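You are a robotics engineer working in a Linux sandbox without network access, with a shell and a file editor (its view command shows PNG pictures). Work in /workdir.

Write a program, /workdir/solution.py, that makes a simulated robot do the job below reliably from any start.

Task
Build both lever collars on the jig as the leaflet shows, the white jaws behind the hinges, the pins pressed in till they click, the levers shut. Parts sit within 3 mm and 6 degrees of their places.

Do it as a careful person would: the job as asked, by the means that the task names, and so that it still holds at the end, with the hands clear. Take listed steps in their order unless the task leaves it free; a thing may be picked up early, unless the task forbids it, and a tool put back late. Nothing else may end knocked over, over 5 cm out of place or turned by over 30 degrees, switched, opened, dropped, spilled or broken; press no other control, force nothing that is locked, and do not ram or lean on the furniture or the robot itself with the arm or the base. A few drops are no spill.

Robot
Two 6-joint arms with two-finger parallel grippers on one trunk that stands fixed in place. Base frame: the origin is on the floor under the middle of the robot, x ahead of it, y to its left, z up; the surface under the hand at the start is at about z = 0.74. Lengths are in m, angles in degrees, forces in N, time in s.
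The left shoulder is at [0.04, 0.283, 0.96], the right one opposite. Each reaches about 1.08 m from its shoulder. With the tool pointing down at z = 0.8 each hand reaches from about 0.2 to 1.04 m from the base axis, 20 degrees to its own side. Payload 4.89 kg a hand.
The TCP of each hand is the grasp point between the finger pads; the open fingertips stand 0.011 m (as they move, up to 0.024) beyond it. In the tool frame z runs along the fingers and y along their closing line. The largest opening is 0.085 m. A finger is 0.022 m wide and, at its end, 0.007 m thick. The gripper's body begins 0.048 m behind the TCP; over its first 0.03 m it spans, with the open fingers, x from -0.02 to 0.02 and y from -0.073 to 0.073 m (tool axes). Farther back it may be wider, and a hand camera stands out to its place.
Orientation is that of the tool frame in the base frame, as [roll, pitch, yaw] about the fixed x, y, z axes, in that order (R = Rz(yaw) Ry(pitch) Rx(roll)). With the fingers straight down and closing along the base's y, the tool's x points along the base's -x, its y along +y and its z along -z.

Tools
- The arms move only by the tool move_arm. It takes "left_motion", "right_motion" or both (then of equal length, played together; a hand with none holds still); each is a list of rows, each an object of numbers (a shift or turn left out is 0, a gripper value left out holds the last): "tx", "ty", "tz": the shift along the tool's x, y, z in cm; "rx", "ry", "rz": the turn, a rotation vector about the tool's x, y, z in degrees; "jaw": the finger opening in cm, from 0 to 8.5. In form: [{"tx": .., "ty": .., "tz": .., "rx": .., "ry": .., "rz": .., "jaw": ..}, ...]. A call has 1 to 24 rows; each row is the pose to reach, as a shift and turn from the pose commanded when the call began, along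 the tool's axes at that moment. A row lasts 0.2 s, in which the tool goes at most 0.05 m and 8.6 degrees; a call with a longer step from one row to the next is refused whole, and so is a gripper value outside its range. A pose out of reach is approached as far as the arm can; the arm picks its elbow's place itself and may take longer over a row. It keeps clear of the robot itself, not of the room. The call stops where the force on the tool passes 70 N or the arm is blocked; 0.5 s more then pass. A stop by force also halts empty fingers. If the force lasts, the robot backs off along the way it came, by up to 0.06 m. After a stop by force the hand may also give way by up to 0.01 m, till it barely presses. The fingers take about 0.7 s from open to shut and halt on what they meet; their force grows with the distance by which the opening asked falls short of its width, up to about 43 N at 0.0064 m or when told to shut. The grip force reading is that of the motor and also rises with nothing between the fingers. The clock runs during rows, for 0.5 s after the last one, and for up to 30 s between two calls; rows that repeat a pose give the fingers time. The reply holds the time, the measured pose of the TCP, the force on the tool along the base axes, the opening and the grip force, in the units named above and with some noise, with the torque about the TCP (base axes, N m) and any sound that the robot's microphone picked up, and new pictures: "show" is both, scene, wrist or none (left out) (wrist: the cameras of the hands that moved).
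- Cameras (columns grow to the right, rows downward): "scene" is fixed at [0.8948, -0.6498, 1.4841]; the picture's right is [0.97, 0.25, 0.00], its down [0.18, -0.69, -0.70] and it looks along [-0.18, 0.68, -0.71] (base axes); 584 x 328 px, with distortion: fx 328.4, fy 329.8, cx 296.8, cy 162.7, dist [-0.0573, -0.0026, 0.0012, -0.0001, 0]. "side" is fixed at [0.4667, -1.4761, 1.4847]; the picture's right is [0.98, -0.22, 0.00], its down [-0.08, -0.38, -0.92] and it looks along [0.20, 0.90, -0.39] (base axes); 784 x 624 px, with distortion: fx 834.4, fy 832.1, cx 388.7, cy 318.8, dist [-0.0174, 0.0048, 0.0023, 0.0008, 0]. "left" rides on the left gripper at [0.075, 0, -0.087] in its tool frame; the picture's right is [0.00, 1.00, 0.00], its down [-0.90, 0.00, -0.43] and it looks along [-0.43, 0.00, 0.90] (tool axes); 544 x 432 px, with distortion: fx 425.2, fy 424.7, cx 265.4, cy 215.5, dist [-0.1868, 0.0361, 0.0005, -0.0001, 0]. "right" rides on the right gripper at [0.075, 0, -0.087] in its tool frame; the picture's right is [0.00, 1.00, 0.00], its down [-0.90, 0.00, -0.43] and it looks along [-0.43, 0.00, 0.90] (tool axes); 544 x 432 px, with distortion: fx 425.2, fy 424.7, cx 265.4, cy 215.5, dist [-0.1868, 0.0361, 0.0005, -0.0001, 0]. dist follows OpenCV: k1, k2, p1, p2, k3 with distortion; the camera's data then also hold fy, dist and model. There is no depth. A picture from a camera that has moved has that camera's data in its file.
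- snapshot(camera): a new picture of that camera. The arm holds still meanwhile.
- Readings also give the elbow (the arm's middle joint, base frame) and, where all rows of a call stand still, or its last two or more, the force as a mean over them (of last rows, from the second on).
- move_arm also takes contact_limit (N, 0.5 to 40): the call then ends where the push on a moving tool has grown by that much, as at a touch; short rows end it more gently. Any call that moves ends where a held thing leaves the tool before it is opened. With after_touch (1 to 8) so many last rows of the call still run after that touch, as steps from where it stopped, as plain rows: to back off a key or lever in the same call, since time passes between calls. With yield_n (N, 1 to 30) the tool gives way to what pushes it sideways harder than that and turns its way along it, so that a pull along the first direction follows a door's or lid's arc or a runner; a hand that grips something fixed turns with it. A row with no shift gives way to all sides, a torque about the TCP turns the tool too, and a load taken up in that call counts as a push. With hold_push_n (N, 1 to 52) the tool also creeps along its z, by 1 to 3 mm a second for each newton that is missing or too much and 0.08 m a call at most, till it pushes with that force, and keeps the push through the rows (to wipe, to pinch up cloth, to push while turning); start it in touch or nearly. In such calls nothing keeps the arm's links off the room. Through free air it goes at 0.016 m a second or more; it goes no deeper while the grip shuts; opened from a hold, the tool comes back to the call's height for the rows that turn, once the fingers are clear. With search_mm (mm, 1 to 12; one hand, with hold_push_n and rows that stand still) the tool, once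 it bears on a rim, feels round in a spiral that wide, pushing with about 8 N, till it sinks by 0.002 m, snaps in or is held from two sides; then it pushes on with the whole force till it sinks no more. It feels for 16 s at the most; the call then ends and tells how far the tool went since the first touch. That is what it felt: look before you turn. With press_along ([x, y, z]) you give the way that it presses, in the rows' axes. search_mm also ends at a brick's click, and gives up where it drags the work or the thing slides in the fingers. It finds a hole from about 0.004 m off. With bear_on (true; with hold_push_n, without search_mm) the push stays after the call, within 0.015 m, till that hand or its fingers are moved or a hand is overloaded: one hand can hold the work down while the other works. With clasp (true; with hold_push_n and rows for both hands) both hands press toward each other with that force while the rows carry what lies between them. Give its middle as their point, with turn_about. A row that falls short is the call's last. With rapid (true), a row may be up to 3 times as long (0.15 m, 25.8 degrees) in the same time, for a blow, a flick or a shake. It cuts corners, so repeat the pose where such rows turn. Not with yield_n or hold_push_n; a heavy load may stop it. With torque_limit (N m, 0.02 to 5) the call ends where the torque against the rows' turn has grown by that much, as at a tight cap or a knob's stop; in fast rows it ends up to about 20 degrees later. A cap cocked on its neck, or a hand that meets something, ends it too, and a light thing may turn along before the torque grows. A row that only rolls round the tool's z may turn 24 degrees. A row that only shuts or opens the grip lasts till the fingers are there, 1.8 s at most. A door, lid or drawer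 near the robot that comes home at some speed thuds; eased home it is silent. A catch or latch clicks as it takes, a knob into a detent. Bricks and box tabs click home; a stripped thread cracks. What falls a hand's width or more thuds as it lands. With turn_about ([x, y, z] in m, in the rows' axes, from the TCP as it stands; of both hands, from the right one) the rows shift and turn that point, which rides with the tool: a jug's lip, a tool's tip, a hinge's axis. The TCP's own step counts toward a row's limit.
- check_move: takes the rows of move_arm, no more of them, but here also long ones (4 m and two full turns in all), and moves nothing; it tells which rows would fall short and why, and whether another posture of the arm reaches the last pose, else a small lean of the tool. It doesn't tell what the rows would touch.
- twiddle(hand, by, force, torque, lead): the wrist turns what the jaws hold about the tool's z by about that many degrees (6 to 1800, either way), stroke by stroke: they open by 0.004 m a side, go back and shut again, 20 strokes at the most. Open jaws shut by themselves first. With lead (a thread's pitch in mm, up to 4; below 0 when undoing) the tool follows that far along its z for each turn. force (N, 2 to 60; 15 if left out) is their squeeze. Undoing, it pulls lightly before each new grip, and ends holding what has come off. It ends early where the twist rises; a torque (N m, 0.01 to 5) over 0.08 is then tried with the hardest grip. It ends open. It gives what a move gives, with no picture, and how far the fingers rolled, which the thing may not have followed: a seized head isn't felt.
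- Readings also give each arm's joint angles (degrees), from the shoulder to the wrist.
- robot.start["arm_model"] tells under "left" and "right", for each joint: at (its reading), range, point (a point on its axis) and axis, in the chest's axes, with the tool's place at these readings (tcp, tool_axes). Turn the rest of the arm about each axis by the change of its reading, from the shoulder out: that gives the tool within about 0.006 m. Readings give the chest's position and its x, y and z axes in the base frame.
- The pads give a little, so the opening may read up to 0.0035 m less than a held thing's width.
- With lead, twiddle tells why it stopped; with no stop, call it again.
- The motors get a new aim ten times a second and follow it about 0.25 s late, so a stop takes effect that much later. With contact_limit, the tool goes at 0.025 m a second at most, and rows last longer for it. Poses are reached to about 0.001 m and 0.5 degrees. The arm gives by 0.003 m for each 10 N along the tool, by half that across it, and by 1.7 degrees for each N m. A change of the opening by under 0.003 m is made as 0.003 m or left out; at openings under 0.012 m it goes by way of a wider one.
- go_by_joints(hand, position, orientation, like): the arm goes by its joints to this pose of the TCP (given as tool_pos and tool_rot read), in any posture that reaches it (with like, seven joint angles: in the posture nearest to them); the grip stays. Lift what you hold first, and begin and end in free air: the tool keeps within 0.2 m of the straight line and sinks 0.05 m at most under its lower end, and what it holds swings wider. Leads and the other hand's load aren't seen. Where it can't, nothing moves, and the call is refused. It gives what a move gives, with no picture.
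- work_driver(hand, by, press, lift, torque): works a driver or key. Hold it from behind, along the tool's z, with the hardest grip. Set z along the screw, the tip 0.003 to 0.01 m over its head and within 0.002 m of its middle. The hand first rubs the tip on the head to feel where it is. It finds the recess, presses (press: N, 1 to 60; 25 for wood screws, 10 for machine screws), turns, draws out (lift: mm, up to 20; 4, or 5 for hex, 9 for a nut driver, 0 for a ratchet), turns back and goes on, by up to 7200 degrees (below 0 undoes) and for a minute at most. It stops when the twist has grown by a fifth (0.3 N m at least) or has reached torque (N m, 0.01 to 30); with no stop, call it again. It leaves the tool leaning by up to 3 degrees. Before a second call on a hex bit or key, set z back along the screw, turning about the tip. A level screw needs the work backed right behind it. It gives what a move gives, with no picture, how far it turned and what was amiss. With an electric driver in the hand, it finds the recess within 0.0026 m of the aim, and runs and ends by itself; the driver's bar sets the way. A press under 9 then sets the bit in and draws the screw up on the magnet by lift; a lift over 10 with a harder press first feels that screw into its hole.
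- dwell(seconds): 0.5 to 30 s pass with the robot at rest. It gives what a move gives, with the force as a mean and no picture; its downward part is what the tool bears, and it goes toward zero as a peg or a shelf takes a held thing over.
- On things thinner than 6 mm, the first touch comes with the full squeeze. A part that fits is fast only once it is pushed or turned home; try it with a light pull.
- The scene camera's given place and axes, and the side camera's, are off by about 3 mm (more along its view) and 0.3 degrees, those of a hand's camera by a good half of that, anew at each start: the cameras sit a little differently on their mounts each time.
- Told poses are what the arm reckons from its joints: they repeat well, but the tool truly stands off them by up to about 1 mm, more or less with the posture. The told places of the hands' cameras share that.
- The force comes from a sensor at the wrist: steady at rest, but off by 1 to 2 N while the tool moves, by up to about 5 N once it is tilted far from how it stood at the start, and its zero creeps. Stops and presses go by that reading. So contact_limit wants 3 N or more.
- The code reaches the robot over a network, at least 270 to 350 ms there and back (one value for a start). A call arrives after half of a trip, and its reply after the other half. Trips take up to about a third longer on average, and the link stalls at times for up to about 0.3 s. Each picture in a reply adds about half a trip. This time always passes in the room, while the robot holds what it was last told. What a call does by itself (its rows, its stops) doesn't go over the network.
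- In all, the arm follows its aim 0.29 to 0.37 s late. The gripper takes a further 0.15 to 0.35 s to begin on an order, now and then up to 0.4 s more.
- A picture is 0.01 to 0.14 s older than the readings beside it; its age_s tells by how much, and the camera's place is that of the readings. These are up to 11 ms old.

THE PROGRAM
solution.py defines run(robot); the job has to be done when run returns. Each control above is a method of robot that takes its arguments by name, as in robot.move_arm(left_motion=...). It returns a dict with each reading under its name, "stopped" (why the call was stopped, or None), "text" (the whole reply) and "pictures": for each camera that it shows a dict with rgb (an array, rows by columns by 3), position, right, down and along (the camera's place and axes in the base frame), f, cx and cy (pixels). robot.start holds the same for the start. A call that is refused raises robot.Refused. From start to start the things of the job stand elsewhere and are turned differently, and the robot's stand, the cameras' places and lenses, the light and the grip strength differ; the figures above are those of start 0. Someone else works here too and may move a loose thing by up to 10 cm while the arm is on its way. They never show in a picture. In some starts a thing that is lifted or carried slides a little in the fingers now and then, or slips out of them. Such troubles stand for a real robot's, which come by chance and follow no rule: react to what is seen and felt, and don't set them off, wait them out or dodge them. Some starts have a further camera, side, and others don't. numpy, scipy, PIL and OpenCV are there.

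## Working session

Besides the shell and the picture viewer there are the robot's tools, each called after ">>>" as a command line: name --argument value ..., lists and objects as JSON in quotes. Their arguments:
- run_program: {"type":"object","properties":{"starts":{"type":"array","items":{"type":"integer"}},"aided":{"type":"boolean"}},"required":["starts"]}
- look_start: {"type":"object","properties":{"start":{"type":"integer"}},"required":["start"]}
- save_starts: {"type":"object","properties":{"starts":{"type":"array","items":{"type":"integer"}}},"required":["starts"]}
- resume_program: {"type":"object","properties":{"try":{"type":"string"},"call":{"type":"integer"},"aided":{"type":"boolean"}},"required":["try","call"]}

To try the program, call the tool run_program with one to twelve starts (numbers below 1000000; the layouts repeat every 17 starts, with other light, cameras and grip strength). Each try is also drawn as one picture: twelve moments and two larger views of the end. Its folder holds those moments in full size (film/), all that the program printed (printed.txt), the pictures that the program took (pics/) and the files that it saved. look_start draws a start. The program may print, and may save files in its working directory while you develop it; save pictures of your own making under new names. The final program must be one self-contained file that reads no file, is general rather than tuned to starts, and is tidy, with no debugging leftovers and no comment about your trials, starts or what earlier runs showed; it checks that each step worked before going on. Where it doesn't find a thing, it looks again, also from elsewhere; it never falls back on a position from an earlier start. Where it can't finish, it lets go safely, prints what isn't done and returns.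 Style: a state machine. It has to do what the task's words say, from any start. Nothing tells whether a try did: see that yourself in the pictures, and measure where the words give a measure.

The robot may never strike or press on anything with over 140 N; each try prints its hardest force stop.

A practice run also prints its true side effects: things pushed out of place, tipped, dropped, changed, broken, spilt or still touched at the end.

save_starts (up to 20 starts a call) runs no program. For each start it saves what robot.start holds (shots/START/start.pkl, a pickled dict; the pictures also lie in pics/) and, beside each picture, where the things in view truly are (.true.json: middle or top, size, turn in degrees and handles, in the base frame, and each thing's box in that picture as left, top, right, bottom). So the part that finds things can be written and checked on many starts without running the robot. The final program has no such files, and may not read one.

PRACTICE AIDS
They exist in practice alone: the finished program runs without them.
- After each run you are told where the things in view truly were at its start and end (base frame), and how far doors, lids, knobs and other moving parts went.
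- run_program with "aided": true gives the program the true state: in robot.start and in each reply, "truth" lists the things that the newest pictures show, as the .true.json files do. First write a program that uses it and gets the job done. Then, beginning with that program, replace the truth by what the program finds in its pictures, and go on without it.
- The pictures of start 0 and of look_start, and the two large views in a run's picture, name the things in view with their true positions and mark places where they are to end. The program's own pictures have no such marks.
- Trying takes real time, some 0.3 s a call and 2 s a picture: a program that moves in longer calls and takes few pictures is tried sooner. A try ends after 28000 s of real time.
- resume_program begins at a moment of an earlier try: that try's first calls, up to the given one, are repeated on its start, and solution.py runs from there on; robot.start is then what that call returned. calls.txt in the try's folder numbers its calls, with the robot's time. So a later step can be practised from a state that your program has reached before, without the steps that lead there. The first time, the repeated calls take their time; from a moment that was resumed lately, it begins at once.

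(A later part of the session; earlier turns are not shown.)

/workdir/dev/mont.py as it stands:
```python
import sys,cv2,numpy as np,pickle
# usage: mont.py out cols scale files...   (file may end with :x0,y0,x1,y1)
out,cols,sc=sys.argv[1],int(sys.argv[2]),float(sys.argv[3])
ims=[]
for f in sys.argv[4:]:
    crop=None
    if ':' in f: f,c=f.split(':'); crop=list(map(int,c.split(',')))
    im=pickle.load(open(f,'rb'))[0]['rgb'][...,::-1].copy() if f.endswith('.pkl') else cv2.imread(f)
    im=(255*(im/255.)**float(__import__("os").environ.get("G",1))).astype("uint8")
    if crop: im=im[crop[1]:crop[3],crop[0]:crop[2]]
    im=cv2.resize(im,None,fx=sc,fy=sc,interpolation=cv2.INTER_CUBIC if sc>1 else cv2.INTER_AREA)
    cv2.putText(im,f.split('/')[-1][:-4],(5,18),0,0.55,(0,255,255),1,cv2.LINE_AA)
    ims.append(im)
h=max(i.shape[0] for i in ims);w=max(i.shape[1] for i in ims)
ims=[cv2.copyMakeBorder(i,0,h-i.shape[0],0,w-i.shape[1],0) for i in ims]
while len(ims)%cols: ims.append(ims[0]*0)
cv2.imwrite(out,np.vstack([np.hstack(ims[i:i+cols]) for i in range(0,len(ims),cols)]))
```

View /workdir/v/a.png

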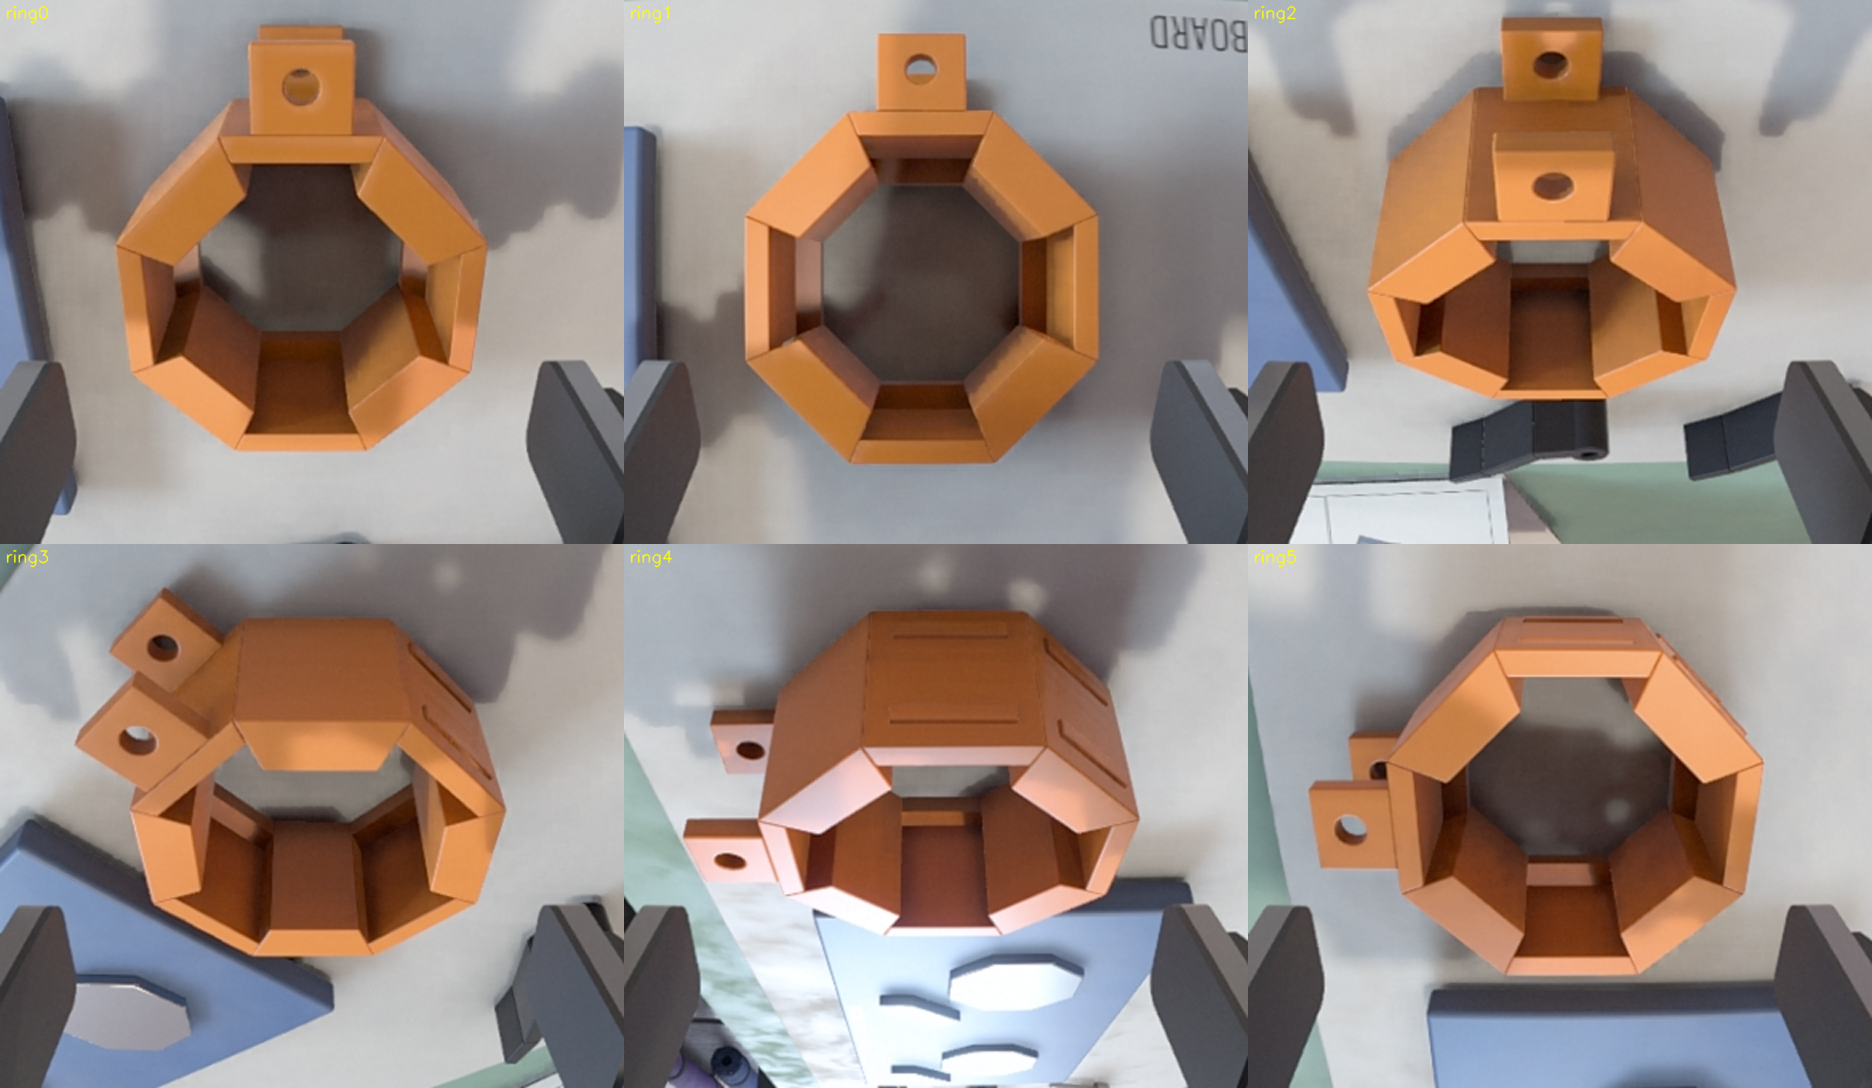

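View /workdir/v/b.png

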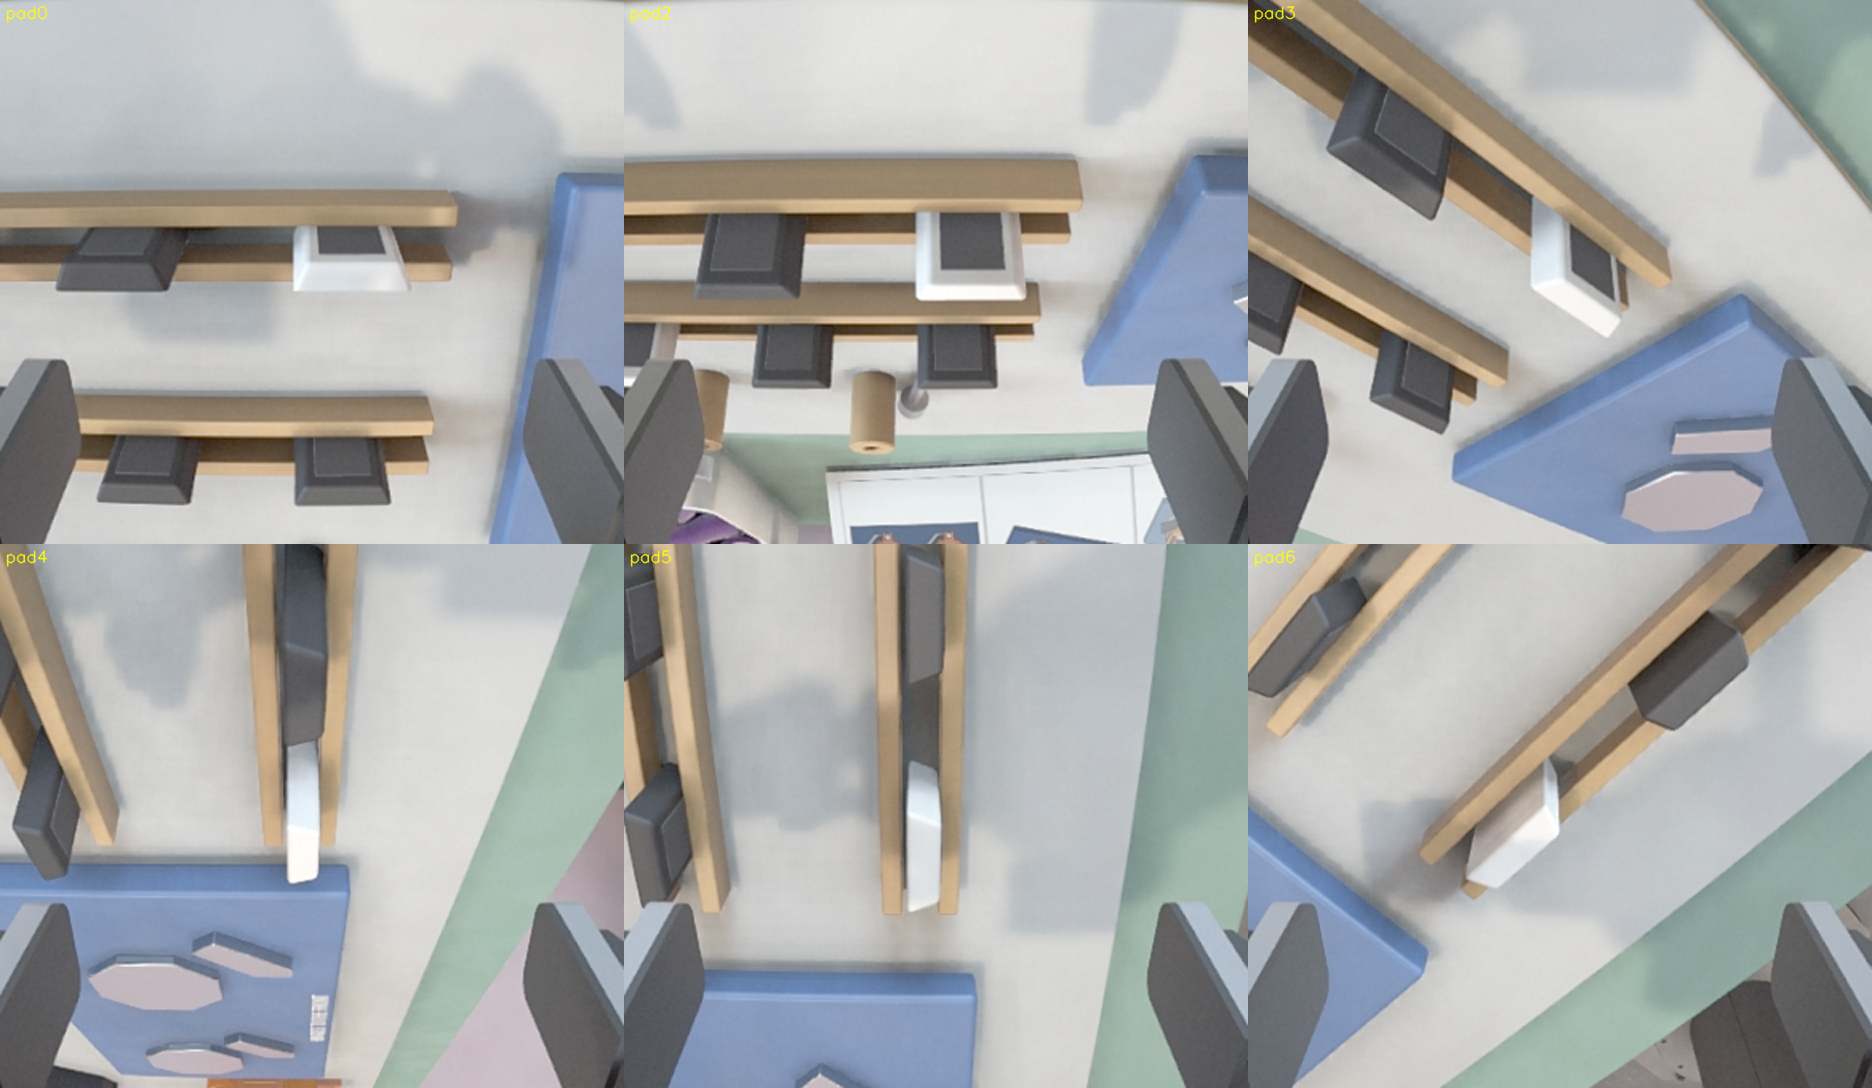

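```bash
cd /workdir; R=runs/004_start9; G=0.55 python3 dev/mont.py v/a.png 4 1.8 $R/lev{0,2,3,5}.pkl:140,100,400,330 $R/pin{0,2,4,5}.pkl:140,100,400,330;  G=0.6 python3 dev/mont.py v/b.png 4 1.2 $R/jig{2,3,4,0}.pkl:80,50,470,390 $R/fing{1,2,4}.pkl:80,92,470,432 $R/own7.pkl:80,92,470,432
```

```text
(no output)
```

View /workdir/v/a.png

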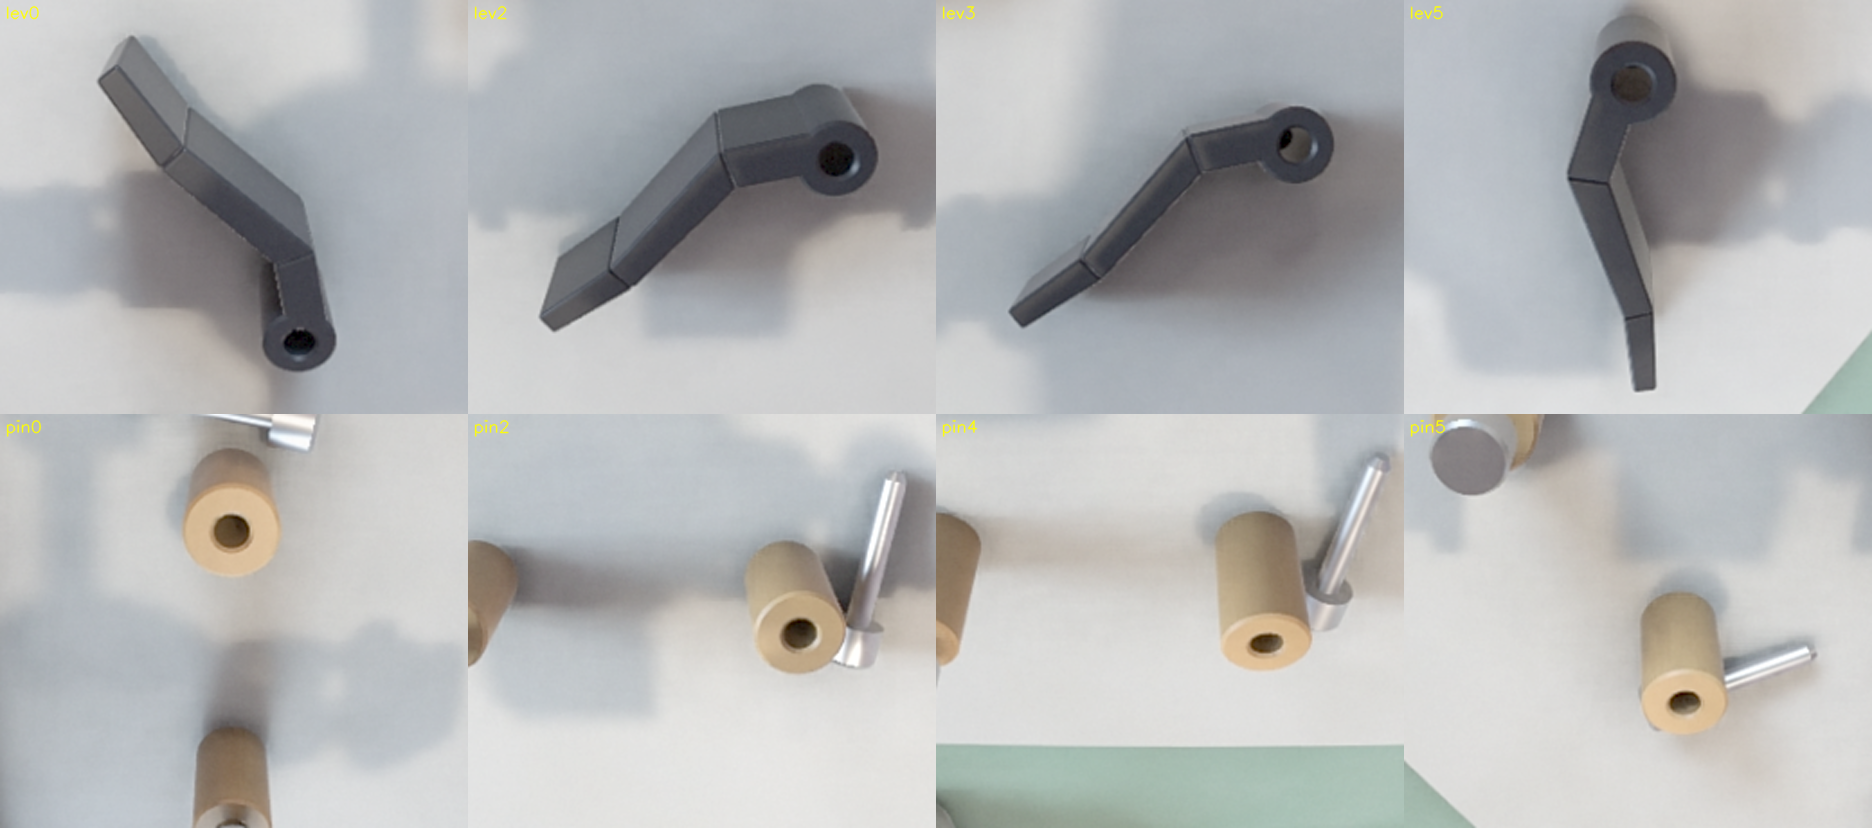

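View /workdir/v/b.png

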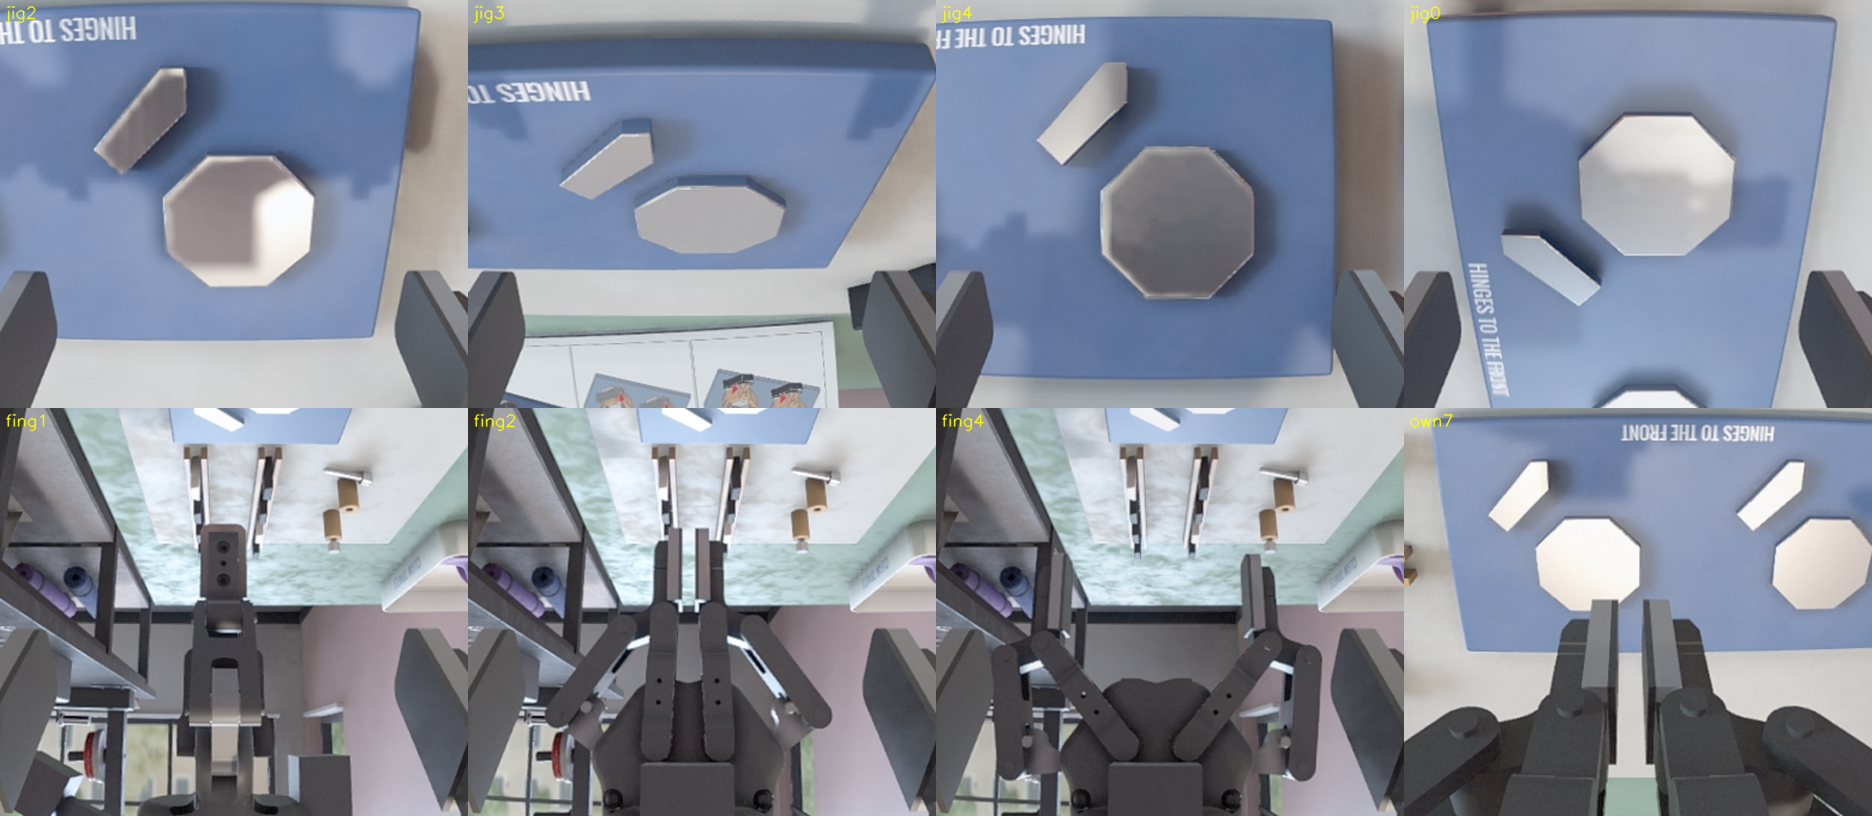

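```bash
cd /workdir; mkdir -p src; cat > src/a_geometry.py <<'EOF'
import itertools

import cv2
import numpy as np
from scipy import ndimage
from scipy.spatial.transform import Rotation

# ----------------------------------------------------------------------------
# Geometry.  Lengths are in mm, angles in degrees, poses are 4 x 4 matrices.
# ----------------------------------------------------------------------------

X, Y, Z = np.eye(3)


def unit(v):
    v = np.asarray(v, float)
    return v / np.maximum(np.linalg.norm(v, axis=-1, keepdims=True), 1e-12)


def pose(at=(0, 0, 0), axes=None):
    T = np.eye(4)
    T[:3, 3] = at
    if axes is not None:
        T[:3, :3] = axes
    return T


def shift(x=0.0, y=0.0, z=0.0):
    return pose((x, y, z))


def turn(axis, angle):
    return pose(axes=Rotation.from_rotvec(unit(axis) * angle, degrees=True).as_matrix())


def inv(T):
    return pose(-T[:3, :3].T @ T[:3, 3], T[:3, :3].T)


def apply(T, points):
    return np.asarray(points, float) @ T[:3, :3].T + T[:3, 3]


def nudge(v):
    """The pose that shifts by v[:3] and turns by the rotation vector v[3:]."""
    return pose(v[:3], Rotation.from_rotvec(v[3:], degrees=True).as_matrix())


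def difference(A, B):
    """The v for which A @ nudge(v) is B."""
    D = inv(A) @ B
    return np.r_[D[:3, 3], Rotation.from_matrix(D[:3, :3]).as_rotvec(degrees=True)]


def apart(A, B):
    """Distance and angle between two poses."""
    v = difference(A, B)
    return np.linalg.norm(v[:3]), np.linalg.norm(v[3:])


def angle_between(a, b):
    return np.degrees(np.arccos(np.clip(unit(a) @ unit(b), -1, 1)))


def heading(v):
    return np.degrees(np.arctan2(v[1], v[0]))


def wrap(angle):
    return (angle + 180.0) % 360.0 - 180.0


def circle(radius, n=20, phase=0.0):
    a = np.radians(phase + np.arange(n) * 360.0 / n)
    return radius * np.c_[np.cos(a), np.sin(a)]


def octagon(apothem):
    return circle(apothem / np.cos(np.pi / 8), 8, -22.5)


def rectangle(x0, x1, y0, y1):
    return np.array([(x0, y0), (x1, y0), (x1, y1), (x0, y1)], float)


class Solid:
    """A convex prism or frustum between two heights, made of one stuff."""

    def __init__(self, stuff, foot, z0, z1, top=None, smooth=False, place=None):
        foot = np.asarray(foot, float)
        top = foot if top is None else np.asarray(top, float)
        n = len(foot)
        i, j = np.arange(n), (np.arange(n) + 1) % n
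        corners = np.r_[np.c_[foot, np.full(n, z0)], np.c_[top, np.full(n, z1)]]
        if place is not None:
            corners = apply(place, corners)
        sides = np.cross(corners[j] - corners[i], corners[n + i] - corners[i])
        cap = np.cross(corners[1] - corners[0], corners[2] - corners[1])
        normals = unit(np.r_[sides, [cap, cap]])
        on_face = corners[np.r_[i, 0, n]]
        normals *= np.sign(np.sum(normals * (on_face - corners.mean(0)), 1))[:, None]
        self.stuff, self.corners, self.normals = stuff, corners, normals
        self.offsets = np.sum(normals * on_face, 1)
        self.edges = np.r_[np.c_[i, j], np.c_[n + i, n + j], np.c_[j, n + j]]
        self.edge_faces = np.r_[np.c_[i, np.full(n, n)], np.c_[i, np.full(n, n + 1)], np.c_[i, j]]
        self.edge_smooth = np.r_[np.zeros(2 * n, bool), np.full(n, smooth)]


def cylinder(stuff, radius, z0, z1, top_radius=None, at=(0, 0), n=20):
    wider = 2 / (1 + np.cos(np.pi / n))
    top = None if top_radius is None else circle(top_radius * wider, n) + at
    return Solid(stuff, circle(radius * wider, n) + at, z0, z1, top, smooth=True)


def bore(radius, at, z, side=1):
    """The rim of a hole in a face that looks up (side 1) or down (side -1)."""
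    rim = np.c_[circle(radius * 1.006, 20) + at, np.full(20, z)]
    return rim, side * Z


class Shape:
    """A union of convex solids, with lines drawn on it, that can cast rays and list its edges."""

    def __init__(self, solids, lines=()):
        self.solids = solids
        width = max(len(s.normals) for s in solids)
        self.normals = np.array([np.resize(s.normals, (width, 3)) for s in solids])
        self.offsets = np.array([np.resize(s.offsets, width) for s in solids])
        self.stuffs = np.array([s.stuff for s in solids])
        self.corners = np.concatenate([s.corners for s in solids])
        self.middles = np.array([s.corners.mean(0) for s in solids])
        self.radii = np.array([np.linalg.norm(s.corners - s.corners.mean(0), axis=1).max() for s in solids])
        ends = [s.corners[s.edges] for s in solids]
        faces = [s.normals[s.edge_faces] for s in solids]
        smooth = [s.edge_smooth for s in solids]
        solid_edges = sum(map(len, ends))
        for loop, normal in lines:
            ends.append(np.stack([loop, np.roll(loop, -1, 0)], 1))
            faces.append(np.tile(normal, (len(loop), 2, 1)))
            smooth.append(np.zeros(len(loop), bool))
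        self.ends, self.faces, self.smooth = map(np.concatenate, (ends, faces, smooth))
        self.drawn = np.arange(len(self.ends)) >= solid_edges

    def cast(self, origin, rays):
        """For each unit ray: the distance to the first hit, the stuff there (0: none) and its normal."""
        depth, stuff, normal = np.full(len(rays), np.inf), np.zeros(len(rays), int), np.zeros((len(rays), 3))
        to_middle = self.middles - origin
        near = np.sum(to_middle ** 2, 1) - (rays @ to_middle.T) ** 2 < self.radii ** 2
        for k in np.flatnonzero(near.any(0)):
            rows = np.flatnonzero(near[:, k])
            slope = rays[rows] @ self.normals[k].T
            t = (self.offsets[k] - self.normals[k] @ origin) / np.where(np.abs(slope) < 1e-9, 1e-9, slope)
            entering = np.where(slope <= -1e-9, t, -np.inf)
            face = entering.argmax(1)
            enter, leave = entering.max(1), np.where(slope > -1e-9, t, np.inf).min(1)
            hit = (enter < leave) & (enter > 0) & (enter < depth[rows])
            depth[rows[hit]], stuff[rows[hit]] = enter[hit], self.stuffs[k]
            normal[rows[hit]] = self.normals[k][face[hit]]
        return depth, stuff, normal

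    def gap(self, points):
        """How far each point lies outside the shape at least (below 0: inside)."""
        return np.min([(points @ s.normals.T - s.offsets).max(1) for s in self.solids], 0)

    def skin(self, spacing):
        """Points on all edges and faces, about that far apart."""
        points = []
        for s in self.solids:
            n = len(s.corners) // 2
            for t in np.linspace(0, 1, int(np.linalg.norm(s.corners[n] - s.corners[0]) / spacing) + 2):
                loop = s.corners[:n] * (1 - t) + s.corners[n:] * t
                for a, b in zip(loop, np.roll(loop, -1, 0)):
                    points.append(np.linspace(a, b, int(np.linalg.norm(b - a) / spacing) + 1, endpoint=False))
        return np.concatenate(points)


class Thing:
    """A shape at a pose."""

    def __init__(self, shape, at):
        self.shape, self.at = shape, at

    def cast(self, origin, rays):
        depth, stuff, normal = self.shape.cast(apply(inv(self.at), origin), rays @ self.at[:3, :3])
        return depth, stuff, normal @ self.at[:3, :3].T

    def gap(self, points):
        return self.shape.gap(apply(inv(self.at), points))


def cast(things, origin, rays):
    """The first hits of rays among several things: distance, stuff, normal, index of the thing."""
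    depth, stuff = np.full(len(rays), np.inf), np.zeros(len(rays), int)
    normal, which = np.zeros((len(rays), 3)), np.full(len(rays), -1)
    for k, thing in enumerate(things):
        d, s, n = thing.cast(origin, rays)
        nearer = d < depth
        depth[nearer], stuff[nearer], normal[nearer], which[nearer] = d[nearer], s[nearer], n[nearer], k
    return depth, stuff, normal, which

EOF
cat > dev/rect.py <<'EOF'
# rectify pictures on a plane z for hand measurement:  rect.py out z x0 x1 y0 y1 px_per_mm files...
import sys,pickle,numpy as np,cv2
out=sys.argv[1]; z,x0,x1,y0,y1,k=map(float,sys.argv[2:8]); ims=[]
for f in sys.argv[8:]:
    p=pickle.load(open(f,'rb'))[0]
    xs=np.arange(x0,x1,1/k); ys=np.arange(y0,y1,1/k)
    P=np.stack(np.broadcast_arrays(xs[:,None],ys[None],z),-1).reshape(-1,3)/1000
    C=(P-p['position'])@np.array([p['right'],p['down'],p['along']]).T
    K=np.array([[p['f'],0,p['cx']],[0,p['fy'],p['cy']],[0,0,1]])
    uv=cv2.projectPoints(C,np.zeros(3),np.zeros(3),K,np.array(p['dist']))[0].reshape(len(xs),len(ys),2).astype('f4')
    im=cv2.remap((255*(p['rgb'][...,::-1]/255.)**.6).astype('u1'),uv[...,0],uv[...,1],cv2.INTER_CUBIC)
    for x in np.arange(np.ceil(x0/10)*10,x1,10):
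        for y in np.arange(np.ceil(y0/10)*10,y1,10): cv2.drawMarker(im,(int(round((y-y0)*k)),int(round((x-x0)*k))),(0,0,255),cv2.MARKER_CROSS,5)
        cv2.putText(im,str(int(x)),(0,int((x-x0)*k)+4),0,.4,(255,0,0))
    for y in np.arange(np.ceil(y0/10)*10,y1,10): cv2.putText(im,str(int(y)),(int((y-y0)*k)-10,10),0,.4,(255,0,0))
    ims.append(im)
cv2.imwrite(out,np.hstack(ims))
EOF
R=runs/004_start9; python3 dev/rect.py v/1.png 777 805 865 70 150 10 $R/lev3.pkl; python3 dev/rect.py v/2.png 771 660 770 -60 40 6 $R/jig4.pkl;  python3 dev/rect.py v/3.png 788 645 755 75 165 6 $R/ring1.pkl; python3 -c "
import cv2,numpy as np
a=[cv2.imread(f'v/{i}.png') for i in (1,2,3)]
cv2.imwrite('v/a.png',np.hstack([cv2.copyMakeBorder(i,0,660-len(i),0,0,0) for i in a]))"
```

```text
(no output)
```

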